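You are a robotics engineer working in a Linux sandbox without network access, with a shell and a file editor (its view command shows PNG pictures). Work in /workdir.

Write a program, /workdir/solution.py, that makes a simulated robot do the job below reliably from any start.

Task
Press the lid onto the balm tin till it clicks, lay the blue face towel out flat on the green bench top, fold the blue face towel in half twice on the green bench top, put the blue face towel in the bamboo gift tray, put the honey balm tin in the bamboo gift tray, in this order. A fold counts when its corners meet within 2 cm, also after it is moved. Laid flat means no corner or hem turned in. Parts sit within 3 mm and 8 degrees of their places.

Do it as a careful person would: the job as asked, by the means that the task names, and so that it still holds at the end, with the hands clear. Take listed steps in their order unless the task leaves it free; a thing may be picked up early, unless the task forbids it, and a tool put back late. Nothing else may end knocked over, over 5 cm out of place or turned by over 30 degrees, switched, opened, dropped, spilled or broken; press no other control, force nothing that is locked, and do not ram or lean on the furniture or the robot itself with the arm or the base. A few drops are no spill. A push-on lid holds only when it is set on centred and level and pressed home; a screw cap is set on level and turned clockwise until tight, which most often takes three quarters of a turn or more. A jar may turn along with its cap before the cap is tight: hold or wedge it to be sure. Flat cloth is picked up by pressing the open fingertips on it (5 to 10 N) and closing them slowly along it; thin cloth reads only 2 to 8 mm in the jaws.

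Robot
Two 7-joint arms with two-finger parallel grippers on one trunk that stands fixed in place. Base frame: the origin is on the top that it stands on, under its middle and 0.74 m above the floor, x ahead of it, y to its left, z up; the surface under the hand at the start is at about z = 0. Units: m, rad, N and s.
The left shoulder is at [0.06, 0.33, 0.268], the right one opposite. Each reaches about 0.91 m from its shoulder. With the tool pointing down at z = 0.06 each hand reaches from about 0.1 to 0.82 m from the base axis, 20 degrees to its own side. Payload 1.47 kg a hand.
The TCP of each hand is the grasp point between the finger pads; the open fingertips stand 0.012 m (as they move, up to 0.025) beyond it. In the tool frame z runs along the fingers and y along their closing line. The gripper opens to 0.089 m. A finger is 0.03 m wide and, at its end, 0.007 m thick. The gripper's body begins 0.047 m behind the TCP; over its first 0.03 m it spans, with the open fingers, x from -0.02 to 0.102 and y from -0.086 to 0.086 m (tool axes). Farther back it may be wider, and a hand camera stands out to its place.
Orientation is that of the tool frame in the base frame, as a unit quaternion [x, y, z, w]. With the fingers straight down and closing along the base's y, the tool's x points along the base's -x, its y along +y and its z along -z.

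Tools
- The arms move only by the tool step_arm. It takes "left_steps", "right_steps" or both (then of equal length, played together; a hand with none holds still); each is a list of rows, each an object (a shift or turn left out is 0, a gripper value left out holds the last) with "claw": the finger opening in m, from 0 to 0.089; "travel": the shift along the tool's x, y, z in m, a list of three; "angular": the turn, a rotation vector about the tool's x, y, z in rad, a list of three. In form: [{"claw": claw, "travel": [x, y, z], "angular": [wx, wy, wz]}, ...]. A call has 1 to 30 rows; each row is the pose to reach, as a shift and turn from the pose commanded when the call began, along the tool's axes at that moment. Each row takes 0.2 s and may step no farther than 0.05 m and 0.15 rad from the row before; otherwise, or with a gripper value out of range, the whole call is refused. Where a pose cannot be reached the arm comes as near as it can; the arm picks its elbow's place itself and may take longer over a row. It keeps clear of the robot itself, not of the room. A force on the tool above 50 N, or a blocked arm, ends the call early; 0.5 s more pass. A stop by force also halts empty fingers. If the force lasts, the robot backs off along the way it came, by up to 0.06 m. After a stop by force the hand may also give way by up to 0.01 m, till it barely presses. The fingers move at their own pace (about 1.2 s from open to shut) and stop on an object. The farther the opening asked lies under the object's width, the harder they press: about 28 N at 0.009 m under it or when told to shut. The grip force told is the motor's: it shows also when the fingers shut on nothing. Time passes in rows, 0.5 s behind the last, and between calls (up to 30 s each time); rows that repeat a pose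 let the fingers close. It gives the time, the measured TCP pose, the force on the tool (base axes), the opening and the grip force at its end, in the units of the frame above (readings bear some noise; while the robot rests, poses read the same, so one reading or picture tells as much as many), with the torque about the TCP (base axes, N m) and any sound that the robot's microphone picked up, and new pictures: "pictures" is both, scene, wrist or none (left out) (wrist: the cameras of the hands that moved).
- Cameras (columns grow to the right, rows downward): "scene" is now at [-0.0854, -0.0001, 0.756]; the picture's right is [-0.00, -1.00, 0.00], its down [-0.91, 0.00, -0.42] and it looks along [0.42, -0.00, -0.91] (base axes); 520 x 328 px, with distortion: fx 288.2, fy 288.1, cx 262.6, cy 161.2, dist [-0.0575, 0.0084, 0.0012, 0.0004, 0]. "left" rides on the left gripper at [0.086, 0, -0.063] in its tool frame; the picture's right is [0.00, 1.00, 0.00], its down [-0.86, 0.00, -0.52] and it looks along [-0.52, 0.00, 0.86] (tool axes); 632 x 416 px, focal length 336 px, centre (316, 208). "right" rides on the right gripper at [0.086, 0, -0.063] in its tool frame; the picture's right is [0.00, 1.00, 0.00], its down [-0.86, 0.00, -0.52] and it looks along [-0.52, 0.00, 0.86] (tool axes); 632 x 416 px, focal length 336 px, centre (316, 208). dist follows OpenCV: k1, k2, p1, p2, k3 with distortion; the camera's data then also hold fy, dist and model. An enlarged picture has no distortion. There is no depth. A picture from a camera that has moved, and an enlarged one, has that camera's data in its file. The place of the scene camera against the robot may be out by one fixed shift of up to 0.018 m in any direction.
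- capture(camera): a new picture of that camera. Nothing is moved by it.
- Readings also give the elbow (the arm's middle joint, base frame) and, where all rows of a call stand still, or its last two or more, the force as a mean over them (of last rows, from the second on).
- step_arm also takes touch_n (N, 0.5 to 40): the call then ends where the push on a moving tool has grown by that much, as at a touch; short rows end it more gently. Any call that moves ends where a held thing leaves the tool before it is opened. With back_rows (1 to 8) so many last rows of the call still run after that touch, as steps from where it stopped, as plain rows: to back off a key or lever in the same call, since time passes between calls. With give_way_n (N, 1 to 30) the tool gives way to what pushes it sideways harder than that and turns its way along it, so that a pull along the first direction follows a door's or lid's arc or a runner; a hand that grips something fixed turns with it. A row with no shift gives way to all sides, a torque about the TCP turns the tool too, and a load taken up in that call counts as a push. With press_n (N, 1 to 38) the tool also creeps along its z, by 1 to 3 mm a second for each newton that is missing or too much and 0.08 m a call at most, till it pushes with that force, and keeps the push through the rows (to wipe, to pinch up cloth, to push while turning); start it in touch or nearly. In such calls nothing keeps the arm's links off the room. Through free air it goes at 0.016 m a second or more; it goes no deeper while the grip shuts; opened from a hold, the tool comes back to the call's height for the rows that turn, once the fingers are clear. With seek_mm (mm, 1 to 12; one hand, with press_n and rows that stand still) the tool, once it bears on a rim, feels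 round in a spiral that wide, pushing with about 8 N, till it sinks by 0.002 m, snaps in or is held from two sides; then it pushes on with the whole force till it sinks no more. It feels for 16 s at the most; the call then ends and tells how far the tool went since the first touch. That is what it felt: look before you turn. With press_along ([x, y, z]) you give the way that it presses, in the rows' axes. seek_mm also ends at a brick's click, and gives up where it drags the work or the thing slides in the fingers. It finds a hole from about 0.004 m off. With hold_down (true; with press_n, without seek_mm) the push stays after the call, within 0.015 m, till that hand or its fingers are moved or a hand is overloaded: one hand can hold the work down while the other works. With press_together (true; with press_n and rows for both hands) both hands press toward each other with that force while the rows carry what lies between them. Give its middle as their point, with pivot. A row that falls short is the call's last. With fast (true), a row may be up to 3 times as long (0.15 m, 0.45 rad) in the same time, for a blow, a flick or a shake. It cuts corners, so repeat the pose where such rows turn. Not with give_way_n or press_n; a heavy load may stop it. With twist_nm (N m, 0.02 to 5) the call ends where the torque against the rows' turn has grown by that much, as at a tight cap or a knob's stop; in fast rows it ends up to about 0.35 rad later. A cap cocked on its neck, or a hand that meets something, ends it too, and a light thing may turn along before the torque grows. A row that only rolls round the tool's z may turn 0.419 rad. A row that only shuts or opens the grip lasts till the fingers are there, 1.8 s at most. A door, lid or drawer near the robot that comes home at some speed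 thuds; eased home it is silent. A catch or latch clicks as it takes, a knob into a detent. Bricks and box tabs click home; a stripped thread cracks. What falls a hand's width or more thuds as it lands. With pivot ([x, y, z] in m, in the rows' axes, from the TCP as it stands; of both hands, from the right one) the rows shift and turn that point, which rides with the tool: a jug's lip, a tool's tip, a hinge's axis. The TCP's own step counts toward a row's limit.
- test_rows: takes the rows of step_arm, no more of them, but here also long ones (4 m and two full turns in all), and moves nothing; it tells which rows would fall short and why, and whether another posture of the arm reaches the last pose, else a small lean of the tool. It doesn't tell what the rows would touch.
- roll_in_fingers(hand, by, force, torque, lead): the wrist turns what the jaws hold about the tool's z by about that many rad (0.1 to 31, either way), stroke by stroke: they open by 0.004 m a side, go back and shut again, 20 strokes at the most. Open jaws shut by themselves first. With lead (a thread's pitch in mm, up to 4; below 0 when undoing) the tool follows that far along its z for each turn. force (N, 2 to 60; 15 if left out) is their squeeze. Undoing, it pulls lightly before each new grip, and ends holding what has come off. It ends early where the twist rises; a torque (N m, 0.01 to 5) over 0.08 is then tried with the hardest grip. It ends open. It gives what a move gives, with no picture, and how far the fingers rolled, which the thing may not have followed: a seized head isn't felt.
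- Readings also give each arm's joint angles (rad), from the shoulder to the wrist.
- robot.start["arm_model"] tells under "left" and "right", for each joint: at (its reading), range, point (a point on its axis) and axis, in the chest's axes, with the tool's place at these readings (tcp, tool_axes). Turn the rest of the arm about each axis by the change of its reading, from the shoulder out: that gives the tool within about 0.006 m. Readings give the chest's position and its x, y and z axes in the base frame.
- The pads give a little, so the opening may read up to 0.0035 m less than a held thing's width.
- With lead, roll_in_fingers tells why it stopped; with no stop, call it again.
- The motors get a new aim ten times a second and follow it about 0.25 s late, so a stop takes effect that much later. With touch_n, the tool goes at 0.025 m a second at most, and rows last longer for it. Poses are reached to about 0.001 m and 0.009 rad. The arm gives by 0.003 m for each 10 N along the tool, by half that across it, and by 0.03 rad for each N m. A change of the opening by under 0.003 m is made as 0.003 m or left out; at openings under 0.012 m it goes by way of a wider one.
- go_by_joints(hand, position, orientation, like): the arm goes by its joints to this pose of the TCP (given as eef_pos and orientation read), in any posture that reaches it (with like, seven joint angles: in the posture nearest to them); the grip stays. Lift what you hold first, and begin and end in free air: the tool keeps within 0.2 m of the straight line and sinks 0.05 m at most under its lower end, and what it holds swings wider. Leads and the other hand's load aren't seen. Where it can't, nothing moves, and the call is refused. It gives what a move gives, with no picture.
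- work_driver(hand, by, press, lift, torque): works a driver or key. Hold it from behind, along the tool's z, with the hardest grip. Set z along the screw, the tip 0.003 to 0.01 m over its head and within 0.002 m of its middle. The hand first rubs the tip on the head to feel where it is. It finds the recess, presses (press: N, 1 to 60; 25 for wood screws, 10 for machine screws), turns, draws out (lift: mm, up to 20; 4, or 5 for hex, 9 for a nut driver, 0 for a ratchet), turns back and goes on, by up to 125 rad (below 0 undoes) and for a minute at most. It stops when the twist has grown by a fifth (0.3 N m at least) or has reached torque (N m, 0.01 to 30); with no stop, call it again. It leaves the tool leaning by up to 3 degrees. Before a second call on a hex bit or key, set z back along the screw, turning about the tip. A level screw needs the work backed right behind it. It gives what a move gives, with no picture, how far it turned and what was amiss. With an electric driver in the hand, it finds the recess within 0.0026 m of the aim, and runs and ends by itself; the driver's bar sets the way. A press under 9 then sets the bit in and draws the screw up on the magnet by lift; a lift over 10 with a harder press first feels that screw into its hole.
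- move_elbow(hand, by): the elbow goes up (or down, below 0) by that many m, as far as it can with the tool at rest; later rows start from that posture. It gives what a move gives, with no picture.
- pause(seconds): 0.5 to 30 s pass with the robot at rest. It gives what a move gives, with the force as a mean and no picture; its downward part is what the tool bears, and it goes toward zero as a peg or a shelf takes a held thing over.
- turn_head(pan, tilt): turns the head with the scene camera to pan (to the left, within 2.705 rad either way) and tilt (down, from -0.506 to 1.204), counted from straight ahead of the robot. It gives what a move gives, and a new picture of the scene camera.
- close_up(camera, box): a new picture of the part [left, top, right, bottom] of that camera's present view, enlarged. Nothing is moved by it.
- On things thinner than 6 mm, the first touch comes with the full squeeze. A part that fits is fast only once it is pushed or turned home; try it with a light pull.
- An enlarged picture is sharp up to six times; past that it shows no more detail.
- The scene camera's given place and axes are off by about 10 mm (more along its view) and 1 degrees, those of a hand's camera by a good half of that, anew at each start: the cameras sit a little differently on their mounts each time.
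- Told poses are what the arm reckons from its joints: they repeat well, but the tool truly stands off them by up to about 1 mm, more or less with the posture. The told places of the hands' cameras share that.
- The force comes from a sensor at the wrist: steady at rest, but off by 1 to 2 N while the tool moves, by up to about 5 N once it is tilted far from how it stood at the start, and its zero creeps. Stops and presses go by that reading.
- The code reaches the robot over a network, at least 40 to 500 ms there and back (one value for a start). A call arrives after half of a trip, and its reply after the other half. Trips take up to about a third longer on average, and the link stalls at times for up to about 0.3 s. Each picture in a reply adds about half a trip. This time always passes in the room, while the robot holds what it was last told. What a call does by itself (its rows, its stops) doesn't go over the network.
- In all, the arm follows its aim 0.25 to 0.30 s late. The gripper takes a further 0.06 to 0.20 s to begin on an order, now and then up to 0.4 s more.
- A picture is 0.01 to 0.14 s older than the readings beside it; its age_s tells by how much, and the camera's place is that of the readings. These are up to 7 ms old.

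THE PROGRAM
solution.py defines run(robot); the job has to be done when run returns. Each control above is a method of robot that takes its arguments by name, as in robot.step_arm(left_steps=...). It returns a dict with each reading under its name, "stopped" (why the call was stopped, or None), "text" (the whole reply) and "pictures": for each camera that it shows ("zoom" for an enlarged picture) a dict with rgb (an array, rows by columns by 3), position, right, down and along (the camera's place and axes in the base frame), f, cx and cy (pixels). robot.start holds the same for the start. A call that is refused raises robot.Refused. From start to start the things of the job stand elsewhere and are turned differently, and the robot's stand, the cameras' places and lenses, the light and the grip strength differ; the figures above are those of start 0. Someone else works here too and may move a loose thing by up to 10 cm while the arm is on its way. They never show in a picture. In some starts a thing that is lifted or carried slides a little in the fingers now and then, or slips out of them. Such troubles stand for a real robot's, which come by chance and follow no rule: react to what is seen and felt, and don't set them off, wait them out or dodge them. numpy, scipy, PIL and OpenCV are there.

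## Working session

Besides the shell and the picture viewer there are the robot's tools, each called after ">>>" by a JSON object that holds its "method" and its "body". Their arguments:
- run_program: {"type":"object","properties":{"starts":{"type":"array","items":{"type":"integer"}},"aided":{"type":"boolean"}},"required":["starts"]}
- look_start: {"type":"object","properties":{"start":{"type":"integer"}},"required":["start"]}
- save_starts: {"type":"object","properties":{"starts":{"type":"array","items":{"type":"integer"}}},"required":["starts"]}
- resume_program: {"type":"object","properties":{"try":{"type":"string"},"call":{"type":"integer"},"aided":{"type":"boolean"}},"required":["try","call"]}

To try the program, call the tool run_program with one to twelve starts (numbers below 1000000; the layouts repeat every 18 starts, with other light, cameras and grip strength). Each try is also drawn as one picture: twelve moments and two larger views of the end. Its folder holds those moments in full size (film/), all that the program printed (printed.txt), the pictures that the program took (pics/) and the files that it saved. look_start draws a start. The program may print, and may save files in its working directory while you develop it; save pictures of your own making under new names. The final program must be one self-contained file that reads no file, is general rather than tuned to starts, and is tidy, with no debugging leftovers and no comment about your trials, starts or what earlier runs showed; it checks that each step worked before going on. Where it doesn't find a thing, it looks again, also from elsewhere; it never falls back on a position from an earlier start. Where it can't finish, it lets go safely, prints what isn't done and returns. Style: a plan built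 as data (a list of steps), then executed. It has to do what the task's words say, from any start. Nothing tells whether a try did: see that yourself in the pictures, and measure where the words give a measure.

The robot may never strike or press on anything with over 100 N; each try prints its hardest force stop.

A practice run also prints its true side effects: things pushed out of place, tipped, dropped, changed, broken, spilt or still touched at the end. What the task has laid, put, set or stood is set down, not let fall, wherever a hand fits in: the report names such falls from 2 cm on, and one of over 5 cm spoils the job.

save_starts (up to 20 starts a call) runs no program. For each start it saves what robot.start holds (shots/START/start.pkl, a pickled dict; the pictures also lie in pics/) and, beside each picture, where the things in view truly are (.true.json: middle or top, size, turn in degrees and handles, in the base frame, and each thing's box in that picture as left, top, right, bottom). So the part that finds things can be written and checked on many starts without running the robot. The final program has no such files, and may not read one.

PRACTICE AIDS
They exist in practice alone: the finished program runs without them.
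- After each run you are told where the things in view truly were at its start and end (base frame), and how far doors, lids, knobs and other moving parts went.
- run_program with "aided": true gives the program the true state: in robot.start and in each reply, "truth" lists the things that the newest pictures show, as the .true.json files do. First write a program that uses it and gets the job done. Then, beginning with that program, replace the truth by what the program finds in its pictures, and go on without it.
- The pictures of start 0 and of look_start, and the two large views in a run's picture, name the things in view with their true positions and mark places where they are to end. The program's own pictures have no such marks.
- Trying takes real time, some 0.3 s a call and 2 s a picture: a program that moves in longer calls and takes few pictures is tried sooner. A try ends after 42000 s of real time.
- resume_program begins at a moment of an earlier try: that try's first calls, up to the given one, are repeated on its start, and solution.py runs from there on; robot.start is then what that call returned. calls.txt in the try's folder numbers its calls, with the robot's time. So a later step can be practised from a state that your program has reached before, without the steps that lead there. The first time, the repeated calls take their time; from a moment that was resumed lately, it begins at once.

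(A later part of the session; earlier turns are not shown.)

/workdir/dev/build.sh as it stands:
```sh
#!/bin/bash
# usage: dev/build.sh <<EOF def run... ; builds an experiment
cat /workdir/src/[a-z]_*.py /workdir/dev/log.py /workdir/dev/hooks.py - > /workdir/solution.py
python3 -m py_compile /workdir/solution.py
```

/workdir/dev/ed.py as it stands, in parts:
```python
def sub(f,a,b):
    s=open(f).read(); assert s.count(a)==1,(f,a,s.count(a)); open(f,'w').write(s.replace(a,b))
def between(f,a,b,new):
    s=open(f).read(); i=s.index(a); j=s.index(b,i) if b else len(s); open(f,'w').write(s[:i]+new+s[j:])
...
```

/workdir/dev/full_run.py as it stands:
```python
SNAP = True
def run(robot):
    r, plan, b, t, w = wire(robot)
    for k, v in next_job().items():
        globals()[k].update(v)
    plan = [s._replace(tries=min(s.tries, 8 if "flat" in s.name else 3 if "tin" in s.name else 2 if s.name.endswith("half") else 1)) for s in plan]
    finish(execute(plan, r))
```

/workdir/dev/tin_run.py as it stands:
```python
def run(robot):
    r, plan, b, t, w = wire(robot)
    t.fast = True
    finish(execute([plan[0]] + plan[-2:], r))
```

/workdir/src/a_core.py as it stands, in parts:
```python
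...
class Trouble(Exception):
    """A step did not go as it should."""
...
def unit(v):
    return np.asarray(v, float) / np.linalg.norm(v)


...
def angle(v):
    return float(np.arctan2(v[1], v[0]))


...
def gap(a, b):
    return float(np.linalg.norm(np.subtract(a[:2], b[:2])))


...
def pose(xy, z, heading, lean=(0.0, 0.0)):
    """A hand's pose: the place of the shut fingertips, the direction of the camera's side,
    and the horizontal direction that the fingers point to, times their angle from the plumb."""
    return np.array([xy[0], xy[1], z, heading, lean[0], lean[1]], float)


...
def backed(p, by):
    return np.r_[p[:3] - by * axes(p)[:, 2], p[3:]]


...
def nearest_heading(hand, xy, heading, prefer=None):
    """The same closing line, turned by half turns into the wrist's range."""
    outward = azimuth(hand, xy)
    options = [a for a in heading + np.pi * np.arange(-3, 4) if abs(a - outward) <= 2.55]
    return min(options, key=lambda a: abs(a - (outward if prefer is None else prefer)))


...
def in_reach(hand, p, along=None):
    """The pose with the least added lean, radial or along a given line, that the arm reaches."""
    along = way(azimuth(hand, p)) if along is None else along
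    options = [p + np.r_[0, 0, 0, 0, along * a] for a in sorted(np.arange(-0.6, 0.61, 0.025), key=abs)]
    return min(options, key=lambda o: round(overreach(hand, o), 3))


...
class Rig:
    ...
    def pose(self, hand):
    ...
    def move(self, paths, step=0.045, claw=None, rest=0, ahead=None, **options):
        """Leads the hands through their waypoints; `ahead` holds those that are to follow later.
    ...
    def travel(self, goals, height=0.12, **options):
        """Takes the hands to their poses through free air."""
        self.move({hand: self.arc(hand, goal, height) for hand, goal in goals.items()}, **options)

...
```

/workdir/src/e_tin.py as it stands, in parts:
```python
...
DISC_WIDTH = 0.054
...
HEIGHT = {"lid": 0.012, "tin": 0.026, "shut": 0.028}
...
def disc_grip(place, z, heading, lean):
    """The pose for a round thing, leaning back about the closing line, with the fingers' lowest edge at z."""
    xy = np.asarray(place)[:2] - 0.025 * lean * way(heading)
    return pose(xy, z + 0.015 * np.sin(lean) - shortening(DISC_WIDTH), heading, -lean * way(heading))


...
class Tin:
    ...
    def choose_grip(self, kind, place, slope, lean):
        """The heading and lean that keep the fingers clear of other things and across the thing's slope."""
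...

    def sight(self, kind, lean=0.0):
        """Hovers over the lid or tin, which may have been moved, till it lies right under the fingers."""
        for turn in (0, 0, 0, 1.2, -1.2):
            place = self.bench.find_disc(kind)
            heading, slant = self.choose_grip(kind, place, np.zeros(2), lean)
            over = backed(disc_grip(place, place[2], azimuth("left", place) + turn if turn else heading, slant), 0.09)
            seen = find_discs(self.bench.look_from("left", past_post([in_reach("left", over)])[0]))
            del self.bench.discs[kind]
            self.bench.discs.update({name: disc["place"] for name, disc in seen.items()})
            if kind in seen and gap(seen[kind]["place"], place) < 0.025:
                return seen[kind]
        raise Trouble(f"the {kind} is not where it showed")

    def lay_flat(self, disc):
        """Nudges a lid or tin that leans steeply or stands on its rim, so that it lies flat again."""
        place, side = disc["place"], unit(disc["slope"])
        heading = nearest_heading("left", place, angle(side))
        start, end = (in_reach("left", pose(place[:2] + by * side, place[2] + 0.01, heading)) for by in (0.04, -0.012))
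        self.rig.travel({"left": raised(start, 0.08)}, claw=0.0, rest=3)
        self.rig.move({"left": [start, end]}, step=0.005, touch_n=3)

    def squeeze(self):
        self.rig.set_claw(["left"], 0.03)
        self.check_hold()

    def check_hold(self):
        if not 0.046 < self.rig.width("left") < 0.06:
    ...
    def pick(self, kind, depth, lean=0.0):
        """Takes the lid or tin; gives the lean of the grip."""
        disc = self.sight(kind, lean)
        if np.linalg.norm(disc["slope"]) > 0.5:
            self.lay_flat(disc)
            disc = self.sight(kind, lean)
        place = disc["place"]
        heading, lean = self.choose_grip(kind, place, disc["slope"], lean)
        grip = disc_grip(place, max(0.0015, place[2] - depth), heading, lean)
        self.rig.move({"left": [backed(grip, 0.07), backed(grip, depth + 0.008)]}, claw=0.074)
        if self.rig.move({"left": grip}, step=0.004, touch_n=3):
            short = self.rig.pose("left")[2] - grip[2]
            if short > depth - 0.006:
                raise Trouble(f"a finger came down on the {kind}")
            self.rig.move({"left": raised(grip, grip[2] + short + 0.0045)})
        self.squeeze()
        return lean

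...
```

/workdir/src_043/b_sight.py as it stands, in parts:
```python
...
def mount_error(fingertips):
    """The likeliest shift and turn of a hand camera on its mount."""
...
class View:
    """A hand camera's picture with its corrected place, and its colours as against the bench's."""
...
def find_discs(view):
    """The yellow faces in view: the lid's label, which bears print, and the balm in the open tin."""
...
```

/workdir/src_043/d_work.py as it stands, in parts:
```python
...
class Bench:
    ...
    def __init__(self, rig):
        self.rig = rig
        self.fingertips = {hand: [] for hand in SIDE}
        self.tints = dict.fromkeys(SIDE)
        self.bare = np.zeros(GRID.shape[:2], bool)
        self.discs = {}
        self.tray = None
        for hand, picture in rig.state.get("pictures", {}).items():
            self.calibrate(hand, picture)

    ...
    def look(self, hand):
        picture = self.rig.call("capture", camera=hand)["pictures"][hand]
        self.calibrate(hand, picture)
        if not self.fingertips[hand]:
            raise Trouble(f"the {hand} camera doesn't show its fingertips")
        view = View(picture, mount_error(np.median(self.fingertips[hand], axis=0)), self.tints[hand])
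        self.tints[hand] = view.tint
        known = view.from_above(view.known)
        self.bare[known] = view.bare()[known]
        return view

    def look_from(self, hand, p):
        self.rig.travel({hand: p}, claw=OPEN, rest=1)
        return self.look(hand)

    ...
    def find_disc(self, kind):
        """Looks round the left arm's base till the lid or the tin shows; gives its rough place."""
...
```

```bash
cd /workdir && cp -r src src_046 && cat dev/ed.py && python3 - <<'EOF'
exec(open('dev/ed.py').read())
between(T,"    def sight(self, kind, lean=0.0):","    def squeeze(self):",'''    def sight(self, kind, lean=0.0):
        """Hovers over the lid or tin, which may have been moved, till it lies right under the fingers."""
        lost = None
        for _ in range(4):
            place = self.bench.find_disc(kind)
            if lost is not None and gap(place, lost) < 0.015:
                place = self.tip_over(place)
            heading, slant = self.choose_grip(kind, place, np.zeros(2), lean)
            seen = find_discs(self.bench.look_from("left", in_reach("left", backed(disc_grip(place, place[2], heading, slant), 0.09))))
            del self.bench.discs[kind]
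            self.bench.discs.update({name: disc["place"] for name, disc in seen.items()})
            if kind in seen and gap(seen[kind]["place"], place) < 0.025:
                return seen[kind]
            lost = None if kind in seen else place
        raise Trouble(f"the {kind} is not where it showed")

    def tip_over(self, place):
        """A face that shows from aside but not from above stands on its rim: nudges it onto its back; gives its new place."""
        side = unit(self.bench.view.place[:2] - place[:2])
        heading = nearest_heading("left", place, angle(side))
        start, end = (in_reach("left", pose(place[:2] + by * side, DISC_WIDTH - 0.01, heading)) for by in (0.045, -0.025))
        self.rig.travel({"left": start}, claw=0.0)
        self.rig.move({"left": end}, step=0.005, touch_n=4)
        return np.r_[place[:2] - 0.05 * side, HEIGHT["shut"]]

''')
sub(T,'''        if np.linalg.norm(disc["slope"]) > 0.5:
            self.lay_flat(disc)
            disc = self.sight(kind, lean)
''','')
sub(D,'''        view = View(picture, mount_error(np.median(self.fingertips[hand], axis=0)), self.tints[hand])
''','''        self.view = view = View(picture, mount_error(np.median(self.fingertips[hand], axis=0)), self.tints[hand])
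''')
sub(D,'''        self.tray = None
        for hand''','''        self.view, self.tray = None, None
        for hand''')
EOF
diff src_043/e_tin.py src/e_tin.py | head -60; dev/build.sh < dev/tin_run.py
```

```text
def sub(f,a,b):
    s=open(f).read(); assert s.count(a)==1,(f,a,s.count(a)); open(f,'w').write(s.replace(a,b))
def between(f,a,b,new):
    s=open(f).read(); i=s.index(a); j=s.index(b,i) if b else len(s); open(f,'w').write(s[:i]+new+s[j:])
A,B,C,D,T,F,Z=['/workdir/src/'+n+'.py' for n in 'a_core b_sight c_cloth d_work e_tin f_towel z_plan'.split()]
8c8
< CARRY = 0.035                                   # how far a carried thing is lifted
---
> BOARD_TOP = 0.01
51c51,52
<         for _ in range(5):
---
>         lost = None
>         for _ in range(4):
52a54,55
>             if lost is not None and gap(place, lost) < 0.015:
>                 place = self.tip_over(place)
54c57
<             seen = find_discs(self.bench.look_from("left", backed(disc_grip(place, place[2], heading, slant), 0.09)))
---
>             seen = find_discs(self.bench.look_from("left", in_reach("left", backed(disc_grip(place, place[2], heading, slant), 0.09))))
58a62
>             lost = None if kind in seen else place
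60a65,73
>     def tip_over(self, place):
>         """A face that shows from aside but not from above stands on its rim: nudges it onto its back; gives its new place."""
>         side = unit(self.bench.view.place[:2] - place[:2])
>         heading = nearest_heading("left", place, angle(side))
>         start, end = (in_reach("left", pose(place[:2] + by * side, DISC_WIDTH - 0.01, heading)) for by in (0.045, -0.025))
>         self.rig.travel({"left": start}, claw=0.0)
>         self.rig.move({"left": end}, step=0.005, touch_n=4)
>         return np.r_[place[:2] - 0.05 * side, HEIGHT["shut"]]
> 
83a97,112
>     def carry(self, goal, standing):
>         """Takes the held thing to a pose, no higher than what lies on the way calls for.
>         `standing` is the hand's height at which the thing would stand on the bench."""
>         places = rows_along({"left": self.rig.pose("left")}, {"left": self.rig.arc("left", goal, 0)}, 0.02)["left"]
>         tops = [TRAY_RIM for p in places if self.bench.tray.holds(p, -0.045)]
>         tops += [disc[2] for disc in self.bench.discs.values() for p in places if gap(p, disc) < 0.075]
>         self.rig.travel({"left": goal}, height=standing + max([BOARD_TOP] + tops) + 0.009, step=0.03)
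> 
>     def lift(self, kind, depth, spot, heading):
>         """Takes the lid or tin; gives the hand's pose that would stand it on a spot of the bench."""
>         lean = self.pick(kind, depth, least_lean(spot, heading))
>         height = self.bench.discs.pop(kind)[2] - HEIGHT["shut" if self.fast else kind]
>         if self.fast:
>             self.bench.discs.clear()
>         return raised(disc_grip(spot, 0, heading, lean), self.rig.pose("left")[2] - max(0, height))
> 
97,100c126,128
<         lean = self.pick(kind, depth, least_lean(spot, heading))
<         z, top = self.rig.pose("left")[2], self.bench.discs.pop(kind)[2]
<         self.rig.travel({"left": raised(disc_grip(spot, 0, heading, lean), z + 0.012)}, height=z + CARRY)
<         self.set_down(top + 0.01)
---
>         down = self.lift(kind, depth, spot, heading)
>         self.carry(raised(down, max(down[2] + 0.019, self.rig.pose("left")[2] + 0.01)), down[2])
>         self.set_down(0.045)
147c175
<         self.rig.travel({"left": disc_grip(self.spot, HEIGHT["tin"] + 0.008, heading - np.pi / 4, 0)}, height=CARRY)
---
>         self.carry(disc_grip(self.spot, HEIGHT["tin"] + 0.008, heading - np.pi / 4, 0), self.rig.pose("left")[2])
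203,208c231,234
<         lean = self.pick("lid", GRIP_DEPTH["tin"], least_lean(spot, heading))
```

>>> {"method": "resume_program", "body": {"try": "045_start91", "call": 184, "aided": true}}

```text
start 91: the program ran to its end; ended at 535 s after 62 calls; force stops 0; side effects: none; picture: runs/047_start91/film.png
truly, at the start (base frame, m): balm tin lid middle [0.097, 0.176, 0.006], turned -11.0 degrees; blue face towel middle [0.435, -0.24, 0.02], its own corners [[0.42, -0.137, 0.019], [0.509, -0.172, 0.003], [0.487, -0.183, 0.029], [0.297, -0.32, 0.003]], 26% lying open; green bench top top [0.315, 0.005, 0.0], turned -90.0 degrees; bamboo gift tray inside top [0.475, 0.335, 0.005], turned -9.0 degrees; honey balm tin middle [0.286, 0.235, 0.022], turned 45.0 degrees; balm board middle [0.257, 0.3, 0.005], turned -90.0 degrees; bamboo gift tray middle [0.475, 0.335, 0.014], turned -9.0 degrees
truly, at the end (base frame, m): balm tin lid middle [0.451, 0.211, 0.027], turned -78.0 degrees; blue face towel middle [0.475, 0.349, 0.017], its own corners [[0.558, 0.438, 0.009], [0.546, 0.448, 0.013], [0.55, 0.447, 0.018], [0.555, 0.433, 0.024]], 26% lying open; green bench top top [0.315, 0.005, 0.0], turned -90.0 degrees; bamboo gift tray inside top [0.475, 0.335, 0.005], turned -9.0 degrees; honey balm tin middle [0.451, 0.211, 0.018], turned -67.0 degrees; bamboo gift tray middle [0.475, 0.335, 0.014], turned -9.0 degrees; balm board middle [0.257, 0.3, 0.005], turned -90.0 degrees
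undone 0 spread 17/21 alarms [] real 134
```

```bash
cd /workdir && cat src/[a-z]_*.py > /tmp/final.py && python3 dev/mock.py 0 4 2>&1 | tail -8; dev/build.sh < dev/full_run.py && yes 'dict()' | head -12 > dev/queue.txt
```

```text
(0.693, -0.49) min room 0.027 post 0.051 other 0.222 mean room,post,calls,gbj,held,cpu [  0.04   0.08   0.25 100.    29.     8.5    8.95]
(0.643, -0.49) min room 0.039 post 0.067 other 0.249 mean room,post,calls,gbj,held,cpu [ 0.06  0.09  0.31 93.5  21.25  4.    7.83]
(0.643, -0.54) min room 0.040 post 0.081 other 0.360 mean room,post,calls,gbj,held,cpu [ 0.04  0.12  0.38 90.75  9.75  2.75  6.32]
(0.693, -0.59) min room 0.037 post 0.134 other 0.289 mean room,post,calls,gbj,held,cpu [ 0.05  0.14  0.33 90.25 10.    1.25  5.05]
(0.593, -0.69) min room 0.050 post 0.097 other 0.213 mean room,post,calls,gbj,held,cpu [ 0.06  0.11  0.24 94.75 16.75  3.5   6.22]
(0.693, -0.79) min room 0.064 post 0.104 other 0.252 mean room,post,calls,gbj,held,cpu [ 0.07  0.11  0.27 93.75 27.75 11.25  6.67]
```

>>> {"method": "run_program", "body": {"starts": [111,116,114,110,112,117,120,122,113,118,123,125], "aided": true}}

```text
start 111: the program ran to its end; ended at 511 s after 279 calls; force stops 0; side effects: none; picture: runs/048_start111/film.png
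truly, at the start (base frame, m): balm tin lid middle [0.151, 0.538, 0.006], turned -61.0 degrees; blue face towel middle [0.414, -0.185, 0.02], its own corners [[0.368, -0.078, 0.007], [0.47, -0.101, 0.003], [0.469, -0.121, 0.003], [0.298, -0.256, 0.003]], 28% lying open; green bench top top [0.315, 0.105, 0.0], turned -90.0 degrees; bamboo gift tray inside top [0.464, 0.383, 0.005], turned 6.0 degrees; honey balm tin middle [0.227, 0.342, 0.022], turned -132.0 degrees
truly, at the end (base frame, m): balm tin lid middle [0.452, 0.507, 0.027], turned -47.0 degrees; blue face towel middle [0.47, 0.366, 0.018], its own corners [[0.525, 0.478, 0.015], [0.523, 0.476, 0.028], [0.535, 0.464, 0.008], [0.52, 0.478, 0.009]], 26% lying open; green bench top top [0.315, 0.105, 0.0], turned -90.0 degrees; bamboo gift tray inside top [0.464, 0.383, 0.005], turned 6.0 degrees; honey balm tin middle [0.452, 0.507, 0.018], turned -74.0 degrees; balm board middle [0.259, 0.397, 0.005], turned -90.0 degrees; bamboo gift tray middle [0.464, 0.383, 0.014], turned 6.0 degrees
undone 0 spread 21/26 alarms [] real 2329

start 116: the program ran to its end; ended at 824 s after 335 calls; force stops 2, the hardest at 59 N; side effects: none; picture: runs/048_start116/film.png
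truly, at the start (base frame, m): balm tin lid middle [-0.006, 0.209, 0.006], turned 130.0 degrees; blue face towel middle [0.296, -0.32, 0.021], its own corners [[0.267, -0.212, 0.003], [0.364, -0.243, 0.003], [0.333, -0.261, 0.011], [0.166, -0.358, 0.014]], 26% lying open; green bench top top [0.215, -0.095, 0.0], turned -90.0 degrees; bamboo gift tray inside top [0.373, 0.223, 0.005], turned -2.0 degrees; honey balm tin middle [0.194, 0.184, 0.022], turned -73.0 degrees; bamboo gift tray middle [0.373, 0.223, 0.014], turned -2.0 degrees; balm board middle [0.157, 0.2, 0.005], turned -90.0 degrees
truly, at the end (base frame, m): balm tin lid middle [0.38, 0.343, 0.027], turned -72.0 degrees; blue face towel middle [0.377, 0.204, 0.018], its own corners [[0.442, 0.305, 0.03], [0.443, 0.307, 0.017], [0.44, 0.31, 0.012], [0.452, 0.298, 0.009]], 26% lying open; green bench top top [0.215, -0.095, 0.0], turned -90.0 degrees; bamboo gift tray inside top [0.373, 0.223, 0.005], turned -2.0 degrees; honey balm tin middle [0.38, 0.343, 0.018], turned 11.0 degrees; bamboo gift tray middle [0.373, 0.223, 0.014], turned -2.0 degrees; balm board middle [0.157, 0.2, 0.005], turned -90.0 degrees
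undone 0 spread 17/24 alarms [(82, 'stopped in row 13 (left hand): the force on the tool passed its limit at 54 N (the reading', []), (153, 'stopped in row 13 (left hand): the force on the tool passed its limit at 59 N (the reading', [])] real 4118

start 114: the program ran to its end; ended at 522 s after 253 calls; force stops 0; side effects: none; picture: runs/048_start114/film.png
truly, at the start (base frame, m): balm tin lid middle [0.065, 0.177, 0.006], turned -65.0 degrees; blue face towel middle [0.399, -0.428, 0.021], its own corners [[0.403, -0.318, 0.02], [0.484, -0.372, 0.003], [0.468, -0.394, 0.016], [0.244, -0.464, 0.003]], 27% lying open; green bench top top [0.315, -0.195, 0.0], turned -90.0 degrees; bamboo gift tray inside top [0.475, 0.096, 0.005], turned -4.0 degrees; honey balm tin middle [0.29, -0.011, 0.021], turned -138.0 degrees; bamboo gift tray middle [0.475, 0.096, 0.014], turned -4.0 degrees; balm board middle [0.241, 0.071, 0.005], turned -78.0 degrees
truly, at the end (base frame, m): balm tin lid middle [0.484, 0.22, 0.027], turned -71.0 degrees; blue face towel middle [0.47, 0.073, 0.017], its own corners [[0.543, 0.169, 0.008], [0.545, 0.153, 0.008], [0.538, 0.177, 0.02], [0.542, 0.177, 0.01]], 25% lying open; green bench top top [0.315, -0.195, 0.0], turned -90.0 degrees; bamboo gift tray inside top [0.475, 0.096, 0.005], turned -4.0 degrees; honey balm tin middle [0.484, 0.22, 0.018], turned -145.0 degrees
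undone 0 spread 25/28 alarms [] real 2172

start 110: the program ran to its end; ended at 399 s after 195 calls; force stops 0; side effects: none; picture: runs/048_start110/film.png
truly, at the start (base frame, m): balm tin lid middle [0.195, 0.453, 0.006], turned -119.0 degrees; blue face towel middle [0.338, -0.289, 0.02], its own corners [[0.335, -0.178, 0.015], [0.415, -0.23, 0.003], [0.403, -0.247, 0.022], [0.181, -0.332, 0.004]], 27% lying open; green bench top top [0.315, 0.005, 0.0], turned -90.0 degrees; bamboo gift tray inside top [0.459, 0.331, 0.005], turned -6.0 degrees; honey balm tin middle [0.235, 0.341, 0.022], turned -33.0 degrees
truly, at the end (base frame, m): balm tin lid middle [0.473, 0.463, 0.027], turned -95.0 degrees; blue face towel middle [0.454, 0.32, 0.019], its own corners [[0.519, 0.417, 0.008], [0.514, 0.425, 0.009], [0.518, 0.426, 0.014], [0.523, 0.416, 0.023]], 25% lying open; green bench top top [0.315, 0.005, 0.0], turned -90.0 degrees; bamboo gift tray inside top [0.459, 0.331, 0.005], turned -6.0 degrees; honey balm tin middle [0.473, 0.463, 0.018], turned 72.0 degrees; bamboo gift tray middle [0.459, 0.331, 0.014], turned -6.0 degrees; balm board middle [0.257, 0.3, 0.005], turned -90.0 degrees
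undone 0 spread 13/19 alarms [] real 1701

start 112: the program ran to its end; ended at 430 s after 234 calls; force stops 0; side effects: none; picture: runs/048_start112/film.png
truly, at the start (base frame, m): balm tin lid middle [0.255, 0.294, 0.012], turned 72.0 degrees; blue face towel middle [0.386, -0.237, 0.02], its own corners [[0.382, -0.125, 0.013], [0.464, -0.176, 0.003], [0.451, -0.198, 0.027], [0.234, -0.271, 0.003]], 27% lying open; green bench top top [0.315, 0.105, 0.0], turned -90.0 degrees; bamboo gift tray inside top [0.474, 0.399, 0.005], turned -8.0 degrees; honey balm tin middle [0.19, 0.369, 0.021], turned 156.0 degrees
truly, at the end (base frame, m): balm tin lid middle [0.493, 0.526, 0.027], turned -159.0 degrees; blue face towel middle [0.47, 0.385, 0.017], its own corners [[0.551, 0.477, 0.008], [0.542, 0.486, 0.014], [0.542, 0.485, 0.019], [0.545, 0.475, 0.027]], 26% lying open; green bench top top [0.315, 0.105, 0.0], turned -90.0 degrees; bamboo gift tray inside top [0.474, 0.399, 0.005], turned -8.0 degrees; honey balm tin middle [0.493, 0.526, 0.018], turned -151.0 degrees; bamboo gift tray middle [0.474, 0.399, 0.014], turned -8.0 degrees; balm board middle [0.241, 0.381, 0.005], turned -98.0 degrees
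undone 0 spread 13/20 alarms [(71, 'stopped in row 2 (right hand): the held thing left the tool; the commanded pose is now the', [])] real 1919

start 117: the program ran to its end; ended at 357 s after 197 calls; force stops 0; side effects: none; picture: runs/048_start117/film.png
truly, at the start (base frame, m): balm tin lid middle [0.227, 0.445, 0.006], turned 51.0 degrees; blue face towel middle [0.317, -0.307, 0.021], its own corners [[0.266, -0.216, 0.025], [0.366, -0.219, 0.003], [0.339, -0.244, 0.011], [0.2, -0.409, 0.004]], 27% lying open; green bench top top [0.314, 0.005, 0.0], turned -90.0 degrees; bamboo gift tray inside top [0.447, 0.288, 0.005], turned -5.0 degrees; honey balm tin middle [0.188, 0.271, 0.022], turned 55.0 degrees; bamboo gift tray middle [0.447, 0.288, 0.014], turned -5.0 degrees; balm board middle [0.229, 0.293, 0.005], turned -101.0 degrees
truly, at the end (base frame, m): balm tin lid middle [0.458, 0.412, 0.027], turned 152.0 degrees; blue face towel middle [0.449, 0.261, 0.017], its own corners [[0.518, 0.344, 0.008], [0.514, 0.364, 0.008], [0.516, 0.369, 0.012], [0.514, 0.369, 0.02]], 26% lying open; green bench top top [0.314, 0.005, 0.0], turned -90.0 degrees; bamboo gift tray inside top [0.447, 0.288, 0.005], turned -5.0 degrees; honey balm tin middle [0.458, 0.412, 0.018], turned -147.0 degrees; bamboo gift tray middle [0.447, 0.288, 0.014], turned -5.0 degrees; balm board middle [0.229, 0.293, 0.005], turned -101.0 degrees
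undone 0 spread 25/28 alarms [] real 1473

start 120: the program ran to its end; ended at 396 s after 206 calls; force stops 0; side effects: none; picture: runs/048_start120/film.png
truly, at the start (base frame, m): balm tin lid middle [0.12, 0.561, 0.006], turned 43.0 degrees; blue face towel middle [0.375, -0.255, 0.02], its own corners [[0.374, -0.146, 0.01], [0.455, -0.2, 0.003], [0.439, -0.216, 0.016], [0.223, -0.299, 0.004]], 27% lying open; green bench top top [0.264, 0.105, 0.0], turned -90.0 degrees; bamboo gift tray inside top [0.427, 0.402, 0.005], turned -7.0 degrees; honey balm tin middle [0.205, 0.326, 0.022], turned 46.0 degrees
truly, at the end (base frame, m): balm tin lid middle [0.444, 0.529, 0.027], turned 24.0 degrees; blue face towel middle [0.42, 0.381, 0.017], its own corners [[0.499, 0.456, 0.008], [0.49, 0.478, 0.008], [0.495, 0.484, 0.011], [0.495, 0.482, 0.018]], 26% lying open; green bench top top [0.264, 0.105, 0.0], turned -90.0 degrees; bamboo gift tray inside top [0.427, 0.402, 0.005], turned -7.0 degrees; honey balm tin middle [0.444, 0.529, 0.018], turned 122.0 degrees; bamboo gift tray middle [0.427, 0.402, 0.014], turned -7.0 degrees; balm board middle [0.207, 0.4, 0.005], turned -90.0 degrees
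undone 0 spread 28/28 alarms [(67, 'stopped in row 2 (right hand): the held thing left the tool; the commanded pose is now the', [])] real 1738

start 122: the program ran to its end; ended at 399 s after 201 calls; force stops 0; side effects: none; picture: runs/048_start122/film.png
truly, at the start (base frame, m): balm tin lid middle [0.228, 0.438, 0.013], turned 104.0 degrees; blue face towel middle [0.334, -0.19, 0.02], its own corners [[0.341, -0.083, 0.013], [0.421, -0.135, 0.003], [0.396, -0.147, 0.009], [0.185, -0.214, 0.004]], 26% lying open; green bench top top [0.265, 0.055, 0.0], turned -90.0 degrees; bamboo gift tray inside top [0.401, 0.386, 0.005], turned -2.0 degrees; honey balm tin middle [0.24, 0.268, 0.022], turned 95.0 degrees; bamboo gift tray middle [0.401, 0.386, 0.014], turned -2.0 degrees; balm board middle [0.207, 0.35, 0.005], turned -90.0 degrees
truly, at the end (base frame, m): balm tin lid middle [0.405, 0.51, 0.027], turned 104.0 degrees; blue face towel middle [0.392, 0.364, 0.017], its own corners [[0.459, 0.466, 0.009], [0.462, 0.451, 0.008], [0.459, 0.465, 0.025], [0.457, 0.476, 0.009]], 26% lying open; green bench top top [0.265, 0.055, 0.0], turned -90.0 degrees; bamboo gift tray inside top [0.401, 0.386, 0.005], turned -2.0 degrees; honey balm tin middle [0.405, 0.51, 0.018], turned -148.0 degrees; bamboo gift tray middle [0.401, 0.386, 0.014], turned -2.0 degrees; balm board middle [0.207, 0.35, 0.005], turned -90.0 degrees
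undone 0 spread 25/26 alarms [] real 1778

start 113: the program ran to its end; ended at 381 s after 220 calls; force stops 0; side effects: none; picture: runs/048_start113/film.png
truly, at the start (base frame, m): balm tin lid middle [0.23, 0.472, 0.014], turned -87.0 degrees; blue face towel middle [0.325, -0.163, 0.02], its own corners [[0.272, -0.07, 0.012], [0.372, -0.077, 0.003], [0.352, -0.094, 0.022], [0.222, -0.278, 0.003]], 26% lying open; green bench top top [0.314, 0.105, 0.0], turned -90.0 degrees; bamboo gift tray inside top [0.457, 0.433, 0.005], turned 4.0 degrees; honey balm tin middle [0.293, 0.352, 0.022], turned 100.0 degrees
truly, at the end (base frame, m): balm tin lid middle [0.45, 0.559, 0.027], turned -157.0 degrees; blue face towel middle [0.456, 0.419, 0.02], its own corners [[0.51, 0.504, 0.008], [0.5, 0.521, 0.008], [0.505, 0.53, 0.02], [0.507, 0.526, 0.036]], 25% lying open; green bench top top [0.314, 0.105, 0.0], turned -90.0 degrees; bamboo gift tray inside top [0.457, 0.433, 0.005], turned 4.0 degrees; honey balm tin middle [0.45, 0.559, 0.018], turned -170.0 degrees; bamboo gift tray middle [0.457, 0.433, 0.014], turned 4.0 degrees; balm board middle [0.258, 0.401, 0.005], turned -90.0 degrees
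undone 0 spread 26/36 alarms [] real 1553

start 118: the program ran to its end; ended at 383 s after 223 calls; force stops 0; side effects: none; picture: runs/048_start118/film.png
truly, at the start (base frame, m): balm tin lid middle [0.165, 0.496, 0.006], turned 64.0 degrees; blue face towel middle [0.418, -0.145, 0.021], its own corners [[0.37, -0.051, 0.015], [0.466, -0.057, 0.003], [0.456, -0.074, 0.013], [0.312, -0.262, 0.003]], 26% lying open; green bench top top [0.314, 0.105, 0.0], turned -90.0 degrees; bamboo gift tray inside top [0.457, 0.434, 0.005], turned -1.0 degrees; honey balm tin middle [0.298, 0.31, 0.021], turned 8.0 degrees
truly, at the end (base frame, m): balm tin lid middle [0.457, 0.561, 0.027], turned 96.0 degrees; blue face towel middle [0.454, 0.419, 0.017], its own corners [[0.527, 0.508, 0.008], [0.515, 0.524, 0.011], [0.522, 0.524, 0.015], [0.525, 0.518, 0.023]], 26% lying open; green bench top top [0.314, 0.105, 0.0], turned -90.0 degrees; bamboo gift tray inside top [0.457, 0.434, 0.005], turned -1.0 degrees; honey balm tin middle [0.457, 0.561, 0.018], turned -152.0 degrees; bamboo gift tray middle [0.457, 0.434, 0.014], turned -1.0 degrees; balm board middle [0.257, 0.4, 0.005], turned -90.0 degrees
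undone 0 spread 20/20 alarms [] real 1561

start 123: the program ran to its end; ended at 386 s after 195 calls; force stops 0; side effects: none; picture: runs/048_start123/film.png
truly, at the start (base frame, m): balm tin lid middle [0.133, 0.201, 0.006], turned -60.0 degrees; blue face towel middle [0.35, -0.221, 0.02], its own corners [[0.37, -0.114, 0.006], [0.442, -0.178, 0.003], [0.421, -0.19, 0.009], [0.205, -0.217, 0.003]], 26% lying open; green bench top top [0.265, 0.055, 0.0], turned -90.0 degrees; bamboo gift tray inside top [0.392, 0.381, 0.005], turned 2.0 degrees; honey balm tin middle [0.235, 0.281, 0.022], turned -80.0 degrees; bamboo gift tray middle [0.392, 0.381, 0.014], turned 2.0 degrees; balm board middle [0.207, 0.35, 0.005], turned -90.0 degrees
truly, at the end (base frame, m): balm tin lid middle [0.393, 0.509, 0.027], turned 32.0 degrees; blue face towel middle [0.395, 0.364, 0.019], its own corners [[0.447, 0.47, 0.008], [0.444, 0.477, 0.012], [0.442, 0.477, 0.018], [0.449, 0.469, 0.025]], 25% lying open; green bench top top [0.265, 0.055, 0.0], turned -90.0 degrees; bamboo gift tray inside top [0.392, 0.381, 0.005], turned 2.0 degrees; honey balm tin middle [0.393, 0.509, 0.018], turned -6.0 degrees; bamboo gift tray middle [0.392, 0.381, 0.014], turned 2.0 degrees; balm board middle [0.207, 0.35, 0.005], turned -90.0 degrees
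undone 0 spread 11/17 alarms [] real 1573

start 125: the program ran to its end; ended at 418 s after 243 calls; force stops 0; side effects: none; picture: runs/048_start125/film.png
truly, at the start (base frame, m): balm tin lid middle [0.201, 0.381, 0.012], turned 117.0 degrees; blue face towel middle [0.366, -0.21, 0.021], its own corners [[0.373, -0.101, 0.01], [0.453, -0.156, 0.003], [0.432, -0.176, 0.01], [0.218, -0.235, 0.003]], 25% lying open; green bench top top [0.315, 0.105, 0.0], turned -90.0 degrees; bamboo gift tray inside top [0.465, 0.388, 0.005], turned 5.0 degrees; honey balm tin middle [0.292, 0.317, 0.022], turned 146.0 degrees; bamboo gift tray middle [0.465, 0.388, 0.014], turned 5.0 degrees; balm board middle [0.257, 0.4, 0.005], turned -90.0 degrees
truly, at the end (base frame, m): balm tin lid middle [0.455, 0.512, 0.027], turned 165.0 degrees; blue face towel middle [0.463, 0.374, 0.02], its own corners [[0.516, 0.48, 0.012], [0.511, 0.474, 0.008], [0.521, 0.479, 0.029], [0.519, 0.48, 0.018]], 25% lying open; green bench top top [0.315, 0.105, 0.0], turned -90.0 degrees; bamboo gift tray inside top [0.465, 0.388, 0.005], turned 5.0 degrees; honey balm tin middle [0.455, 0.512, 0.018], turned -67.0 degrees; balm board middle [0.257, 0.4, 0.005], turned -90.0 degrees; bamboo gift tray middle [0.465, 0.388, 0.014], turned 5.0 degrees
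undone 0 spread 11/24 alarms [] real 1807
```

```bash
cd /workdir
cat dev/packs.py; python3 dev/packs.py runs/048_* 2>&1 | cut -c1-220; python3 dev/folds.py runs/048_* 2>&1 | cut -c1-220
```

```text
import sys,re,os,numpy as np
np.set_printoptions(precision=0,suppress=True,linewidth=220)
for run in sys.argv[1:]:
    f=run+'/log.txt'
    if not os.path.exists(f): continue
    order=None; stage=''; last=None
    for l in open(f):
        if not l.startswith((' ','[')): stage=l.strip()
        m=re.search(r'\| l \[(.*?)\].*?w=([\d.]+) g=([\d.]+)',l)
        if m: P=np.array([float(x) for x in m[1].split()])*1000; w=float(m[2])*1000; g=float(m[3])
        if 'lies_in' in l: verdict='True' in l
        m=re.match(r'\s+OWN (\w+) (\[\[.*\]\])',l)
        if not m: continue
        tag,o=m[1],np.array(eval(m[2]))*1000
        if tag=='lies1' and verdict:
            c=o.mean(0); order=np.argsort([-(np.arctan2(p[1]-c[1],p[0]-c[0])) for p in o])
        if order is None: continue
        A,B,C,D=o[order]
        f3=lambda R:' '.join('%s(%3.0f %3.0f %2.0f)'%(n,*(p-R)) for n,p in zip('BADC',(B,A,D,C)))
        if tag=='lies4': last=f3(np.r_[B[:2],0]); B0=B
        if stage=='put the towel in the tray':
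            if tag=='pinched': print(run[5:],'before  ',last); print('     pinched w%4.1f g%2.0f'%(w,g),f3(P[:3]),'in %.0f'%(B0[1]-P[1]))
            if tag=='releasing': print('     release w%4.1f g%2.0f'%(w,g),f3(P[:3])); R=P
            if tag=='packed': print('     packed           ',f3(np.r_[B[:2],0]),'B past fingers %.0f'%(B[1]-R[1]))
048_start110 before   B(  0   0  3) A( -3   4  8) D( -3  10 13) C( -3  -2 22)
     pinched w17.0 g27 B( 47  31 -6) A( 44  32  9) D( 48  31 17) C( 50  23 54) in 61
     release w15.2 g22 B( 54  17 -10) A( 50  23  5) D( 53  25 17) C( 54  18 53)
     packed            B(  0   0  8) A( -5   8  9) D( -1   9 14) C(  4  -1 23) B past fingers 60
048_start111 before   B(  0   0  3) A( -1   5  8) D(  3   6 13) C( -2   5 28)
     pinched w18.0 g27 B( 48  26  1) A( 47  28  7) D( 51  30 13) C( 49  32 25) in 59
     release w16.8 g24 B( 43  33 -1) A( 43  33  6) D( 47  36 13) C( 44  37 24)
     packed            B(  0   0  8) A(-15  14  9) D(-10  14 15) C(-12  12 28) B past fingers 63
048_start112 before   B(  0   0  3) A( -1   2  9) D( -4   6 14) C( -3  -4 21)
     pinched w17.6 g27 B( 50  27 -3) A( 43  35  9) D( 46  34 20) C( 51  12 63) in 64
     release w16.0 g22 B( 53  16 -6) A( 49  23  7) D( 52  23 18) C( 52  -1 63)
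     packed            B(  0   0  8) A( -9   9 14) D( -9   8 19) C( -6  -2 27) B past fingers 57
048_start113 before   B(  0   0  3) A( -4   4  9) D( -1  13 14) C( -4   6 24)
     pinched w18.0 g24 B( 44  26 -5) A( 44  29  9) D( 52  28 16) C( 45  17 62) in 61
     release w14.8 g26 B( 44  20 -9) A( 43  27  7) D( 51  26 16) C( 45  15 63)
     packed            B(  0   0  8) A(-10  17  8) D( -5  26 20) C( -3  22 36) B past fingers 45
048_start114 before   B(  0   0  3) A(  0   6  7) D( -3  12 11) C( -7   5 23)
     pinched w18.1 g23 B( 48  27  1) A( 49  32  6) D( 45  36 10) C( 46  29 44) in 58
     release w16.0 g18 B( 49  18 -8) A( 49  23 -4) D( 48  29  7) C( 48  26 43)
     packed            B(  0   0  8) A( -2  16  8) D( -3  24 10) C( -7  24 20) B past fingers 34
048_start116 before   B(  0   0  3) A( -2   4  9) D( -4   4 14) C( -4   3 26)
     pinched w18.5 g24 B( 42  37 -4) A( 42  36  6) D( 43  38 13) C( 47  38 24) in 65
     release w17.0 g22 B( 45  32 -5) A( 46  30  4) D( 47  31 12) C( 50  31 23)
     packed            B(  0   0  9) A(-12  12 12) D( -9   9 17) C(-10   7 30) B past fingers 60
048_start117 before   B(  0   0  3) A(  1   7  8) D(  1  11 14) C( -1   8 22)
     pinched w18.7 g28 B( 46  33  2) A( 48  34 12) D( 51  36 20) C( 52  31 34) in 56
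     release w17.2 g24 B( 50  25 -6) A( 53  26  3) D( 56  27 13) C( 56  24 27)
     packed            B(  0   0  8) A( -4  20  8) D( -2  25 12) C( -4  25 20) B past fingers 37
048_start118 before   B(  0   0  3) A( -4   4  7) D(  0   9 12) C(  0   4 21)
     pinched w18.0 g27 B( 48  26  2) A( 46  31  5) D( 51  36 16) C( 58  22 55) in 61
     release w16.0 g21 B( 49  22  1) A( 47  27  4) D( 53  31 15) C( 59  19 54)
     packed            B(  0   0  8) A(-12  16 11) D( -5  16 15) C( -2  10 23) B past fingers 53
048_start120 before   B(  0   0  3) A( -4   5  7) D( -2  12 12) C( -1   4 22)
     pinched w16.5 g26 B( 50  29 -1) A( 47  30  6) D( 47  35 10) C( 51  32 40) in 57
     release w14.7 g23 B( 52  23 -6) A( 52  21  6) D( 53  26  9) C( 57  18 46)
     packed            B(  0   0  8) A( -9  22  8) D( -4  28 11) C( -4  26 18) B past fingers 29
048_start122 before   B(  0   0  3) A(  3   2 11) D(  0  13 14) C( -3   1 24)
     pinched w16.0 g26 B( 48  18  0) A( 51  22  4) D( 45  34 12) C( 45  12 59) in 57
     release w14.7 g24 B( 49  17 -3) A( 52  21  1) D( 49  30 12) C( 47   8 60)
     packed            B(  0   0  8) A( -3  15  9) D( -5  25  9) C( -3  14 25) B past fingers 41
048_start123 before   B(  0   0  3) A(  2   4  9) D( -2   9 14) C(  1   0 22)
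     pinched w19.6 g21 B( 49  24 -2) A( 47  32 10) D( 46  31 21) C( 51  11 64) in 61
     release w16.5 g22 B( 49  20 -6) A( 48  28  6) D( 46  28 18) C( 51   9 64)
     packed            B(  0   0  8) A( -3   7 12) D( -5   7 18) C(  2  -1 25) B past fingers 68
048_start125 before   B(  0   0  3) A( -2   6  8) D( -2  10 12) C( -3   4 24)
     pinched w19.2 g19 B( 42  38 -5) A( 50  32 11) D( 49  36 15) C( 57  13 61) in 59
     release w17.0 g15 B( 46  33 -11) A( 47  34  9) D( 46  39 13) C( 57  15 61)
     packed            B(  0   0  8) A(  5   6 12) D(  8   6 18) C( 10   5 29) B past fingers 61
== runs/048_start110
  fold1 True [('0.0041', '27.9'), ('0.0044', '28.3')] A-B ( -2   4 z12) D-C (  1   8 z15) B [580.  84.] C [ 594. -333.] [('0.146 0.419 0.147 0.416', '0.0033')]
  lies4  True [('0.0096', '25.0')] A ( -3   4 z 8) D ( -3  10 z13) C ( -3  -2 z22) Bz 3 max 12 [('0.145 0.214 0.148 0.203', '0.0049')]
  packed True [('0.017', '27.0')] A ( -5   8 z 9) D ( -1   9 z14) C (  4  -1 z23) Bz 8 max 13 
  end    True [('0.017', '27.0')] A ( -5   8 z 9) D ( -1   9 z14) C (  4  -1 z23) Bz 8 max 13 
== runs/048_start111
  fold1 True [('0.0048', '27.6'), ('0.0045', '27.2')] A-B ( -3   5 z18) D-C (  6  10 z20) B [577. 107.] C [ 558. -308.] [('0.145 0.417 0.149 0.42 ', '0.0034')]
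  lies4  True [('0.0081', '27.3')] A ( -1   5 z 8) D (  3   6 z13) C ( -2   5 z28) Bz 3 max 7 [('0.147 0.205 0.151 0.205', '0.0034')]
  packed True [('0.018', '27.0')] A (-15  14 z 9) D (-10  14 z15) C (-12  12 z28) Bz 8 max 21 
  end    True [('0.018', '27.0')] A (-15  14 z 9) D (-10  14 z15) C (-12  12 z28) Bz 8 max 21 
== runs/048_start112
  fold1 True [('0.004', '27.6'), ('0.0044', '27.4')] A-B ( -1   1 z14) D-C ( -1   3 z20) B [572. 104.] C [ 574. -313.] [('0.147 0.419 0.148 0.421', '0.0044')]
  lies4  True [('0.0105', '24.8')] A ( -1   2 z 9) D ( -4   6 z14) C ( -3  -4 z21) Bz 3 max 10 [('0.145 0.211 0.152 0.202', '0.0045')]
  packed True [('0.0176', '26.9')] A ( -9   9 z14) D ( -9   8 z19) C ( -6  -2 z27) Bz 8 max 13 
  end    True [('0.0176', '26.9')] A ( -9   9 z14) D ( -9   8 z19) C ( -6  -2 z27) Bz 8 max 13 
== runs/048_start113
  fold1 True [('0.0032', '27.1'), ('0.0044', '26.9')] A-B ( -4   3 z15) D-C (  3   7 z14) B [578. 100.] C [ 597. -317.] [('0.145 0.42  0.147 0.42 ', '0.0059')]
  lies4  True [('0.008', '21.5')] A ( -4   4 z 9) D ( -1  13 z14) C ( -4   6 z24) Bz 3 max 13 [('0.146 0.215 0.149 0.198', '0.0036')]
  packed True [('0.018', '24.1')] A (-10  17 z 8) D ( -5  26 z20) C ( -3  22 z36) Bz 8 max 26 
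  end    True [('0.018', '24.1')] A (-10  17 z 8) D ( -5  26 z20) C ( -3  22 z36) Bz 8 max 26 
== runs/048_start114
  fold1 True [('0.0047', '23.9'), ('0.0047', '23.4')] A-B ( -2   5 z19) D-C (  3   9 z18) B [ 571. -151.] C [ 581. -570.] [('0.145 0.422 0.146 0.418', '0.0039')]
  lies4  True [('0.008', '20.1')] A (  0   6 z 7) D ( -3  12 z11) C ( -7   5 z23) Bz 3 max 12 [('0.146 0.214 0.146 0.204', '0.0039')]
  packed True [('0.0181', '23.2')] A ( -2  16 z 8) D ( -3  24 z10) C ( -7  24 z20) Bz 8 max 25 
  end    True [('0.0181', '23.2')] A ( -2  16 z 8) D ( -3  24 z10) C ( -7  24 z20) Bz 8 max 25 
== runs/048_start116
  fold1 True [('0.0048', '28.0'), ('0.0048', '28.0')] A-B ( -2   5 z15) D-C ( -6  12 z24) B [ 504. -100.] C [ 510. -516.] [('0.147 0.418 0.148 0.42 ', '0.0048')]
  lies4  True [('0.0081', '26.6')] A ( -2   4 z 9) D ( -4   4 z14) C ( -4   3 z26) Bz 3 max 6 [('0.148 0.207 0.151 0.203', '0.0036')]
  packed True [('0.0185', '24.5')] A (-12  12 z12) D ( -9   9 z17) C (-10   7 z30) Bz 9 max 17 
  end    True [('0.0185', '24.5')] A (-12  12 z12) D ( -9   9 z17) C (-10   7 z30) Bz 9 max 17 
== runs/048_start117
  fold1 True [('0.0044', '8.8'), ('0.0044', '28.2')] A-B (  1   7 z12) D-C (  3   8 z15) B [579.  46.] C [ 583. -370.] [('0.144 0.422 0.147 0.417', '0.0048')]
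  lies4  True [('0.0081', '23.9')] A (  1   7 z 8) D (  1  11 z14) C ( -1   8 z22) Bz 3 max 11 [('0.145 0.209 0.147 0.207', '0.0046')]
  packed True [('0.0187', '28.3')] A ( -4  20 z 8) D ( -2  25 z12) C ( -4  25 z20) Bz 8 max 25 
  end    True [('0.0187', '28.3')] A ( -4  20 z 8) D ( -2  25 z12) C ( -4  25 z20) Bz 8 max 25 
== runs/048_start118
  fold1 True [('0.0048', '17.4'), ('0.0044', '27.7')] A-B ( -3   3 z13) D-C (  3   5 z16) B [582. 110.] C [ 603. -305.] [('0.146 0.418 0.147 0.418', '0.0040')]
  lies4  True [('0.0075', '25.2')] A ( -4   4 z 7) D (  0   9 z12) C (  0   4 z21) Bz 3 max 9 [('0.147 0.21  0.149 0.207', '0.0038')]
  packed True [('0.018', '26.6')] A (-12  16 z11) D ( -5  16 z15) C ( -2  10 z23) Bz 8 max 20 
  end    True [('0.018', '26.6')] A (-12  16 z11) D ( -5  16 z15) C ( -2  10 z23) Bz 8 max 20 
== runs/048_start120
  fold1 True [('0.0035', '28.0'), ('0.0064', '3.5')] A-B ( -4   5 z12) D-C (  0  10 z16) B [538. 150.] C [ 558. -267.] [('0.146 0.42  0.147 0.418', '0.0047')]
  lies4  True [('0.0073', '25.1')] A ( -4   5 z 7) D ( -2  12 z12) C ( -1   4 z22) Bz 3 max 12 [('0.145 0.216 0.15  0.203', '0.0048')]
  packed True [('0.0165', '26.3')] A ( -9  22 z 8) D ( -4  28 z11) C ( -4  26 z18) Bz 8 max 28 
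  end    True [('0.0165', '26.3')] A ( -9  22 z 8) D ( -4  28 z11) C ( -4  26 z18) Bz 8 max 28 
== runs/048_start122
  fold1 True [('0.0048', '19.3'), ('0.0053', '18.7')] A-B (  2   2 z18) D-C (  4   5 z13) B [531. 140.] C [ 537. -278.] [('0.148 0.419 0.145 0.422', '0.0039')]
  lies4  True [('0.0076', '24.4')] A (  3   2 z11) D (  0  13 z14) C ( -3   1 z24) Bz 3 max 13 [('0.146 0.216 0.147 0.203', '0.0041')]
  packed True [('0.016', '26.0')] A ( -3  15 z 9) D ( -5  25 z 9) C ( -3  14 z25) Bz 8 max 25 
  end    True [('0.016', '26.0')] A ( -3  15 z 9) D ( -5  25 z 9) C ( -3  14 z25) Bz 8 max 25 
== runs/048_start123
  fold1 True [('0.0035', '22.7'), ('0.0064', '2.9')] A-B (  2   4 z11) D-C (  1   6 z19) B [537. 141.] C [ 532. -275.] [('0.145 0.419 0.146 0.42 ', '0.0034')]
  lies4  True [('0.0112', '21.9')] A (  2   4 z 9) D ( -2   9 z14) C (  1   0 z22) Bz 3 max 9 [('0.147 0.21  0.148 0.201', '0.0050')]
  packed True [('0.0196', '20.6')] A ( -3   7 z12) D ( -5   7 z18) C (  2  -1 z25) Bz 8 max 11 
  end    True [('0.0196', '20.6')] A ( -3   7 z12) D ( -5   7 z18) C (  2  -1 z25) Bz 8 max 11 
== runs/048_start125
  fold1 True [('0.0053', '13.2'), ('0.0065', '10.6')] A-B ( -4   5 z17) D-C (  1  11 z19) B [570.  98.] C [ 579. -317.] [('0.144 0.416 0.147 0.42 ', '0.0032')]
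  lies4  True [('0.0081', '17.8')] A ( -2   6 z 8) D ( -2  10 z12) C ( -3   4 z24) Bz 3 max 10 [('0.144 0.211 0.149 0.204', '0.0033')]
  packed True [('0.0192', '19.0')] A (  5   6 z12) D (  8   6 z18) C ( 10   5 z29) Bz 8 max 11 
  end    True [('0.0192', '19.0')] A (  5   6 z12) D (  8   6 z18) C ( 10   5 z29) Bz 8 max 11 
```

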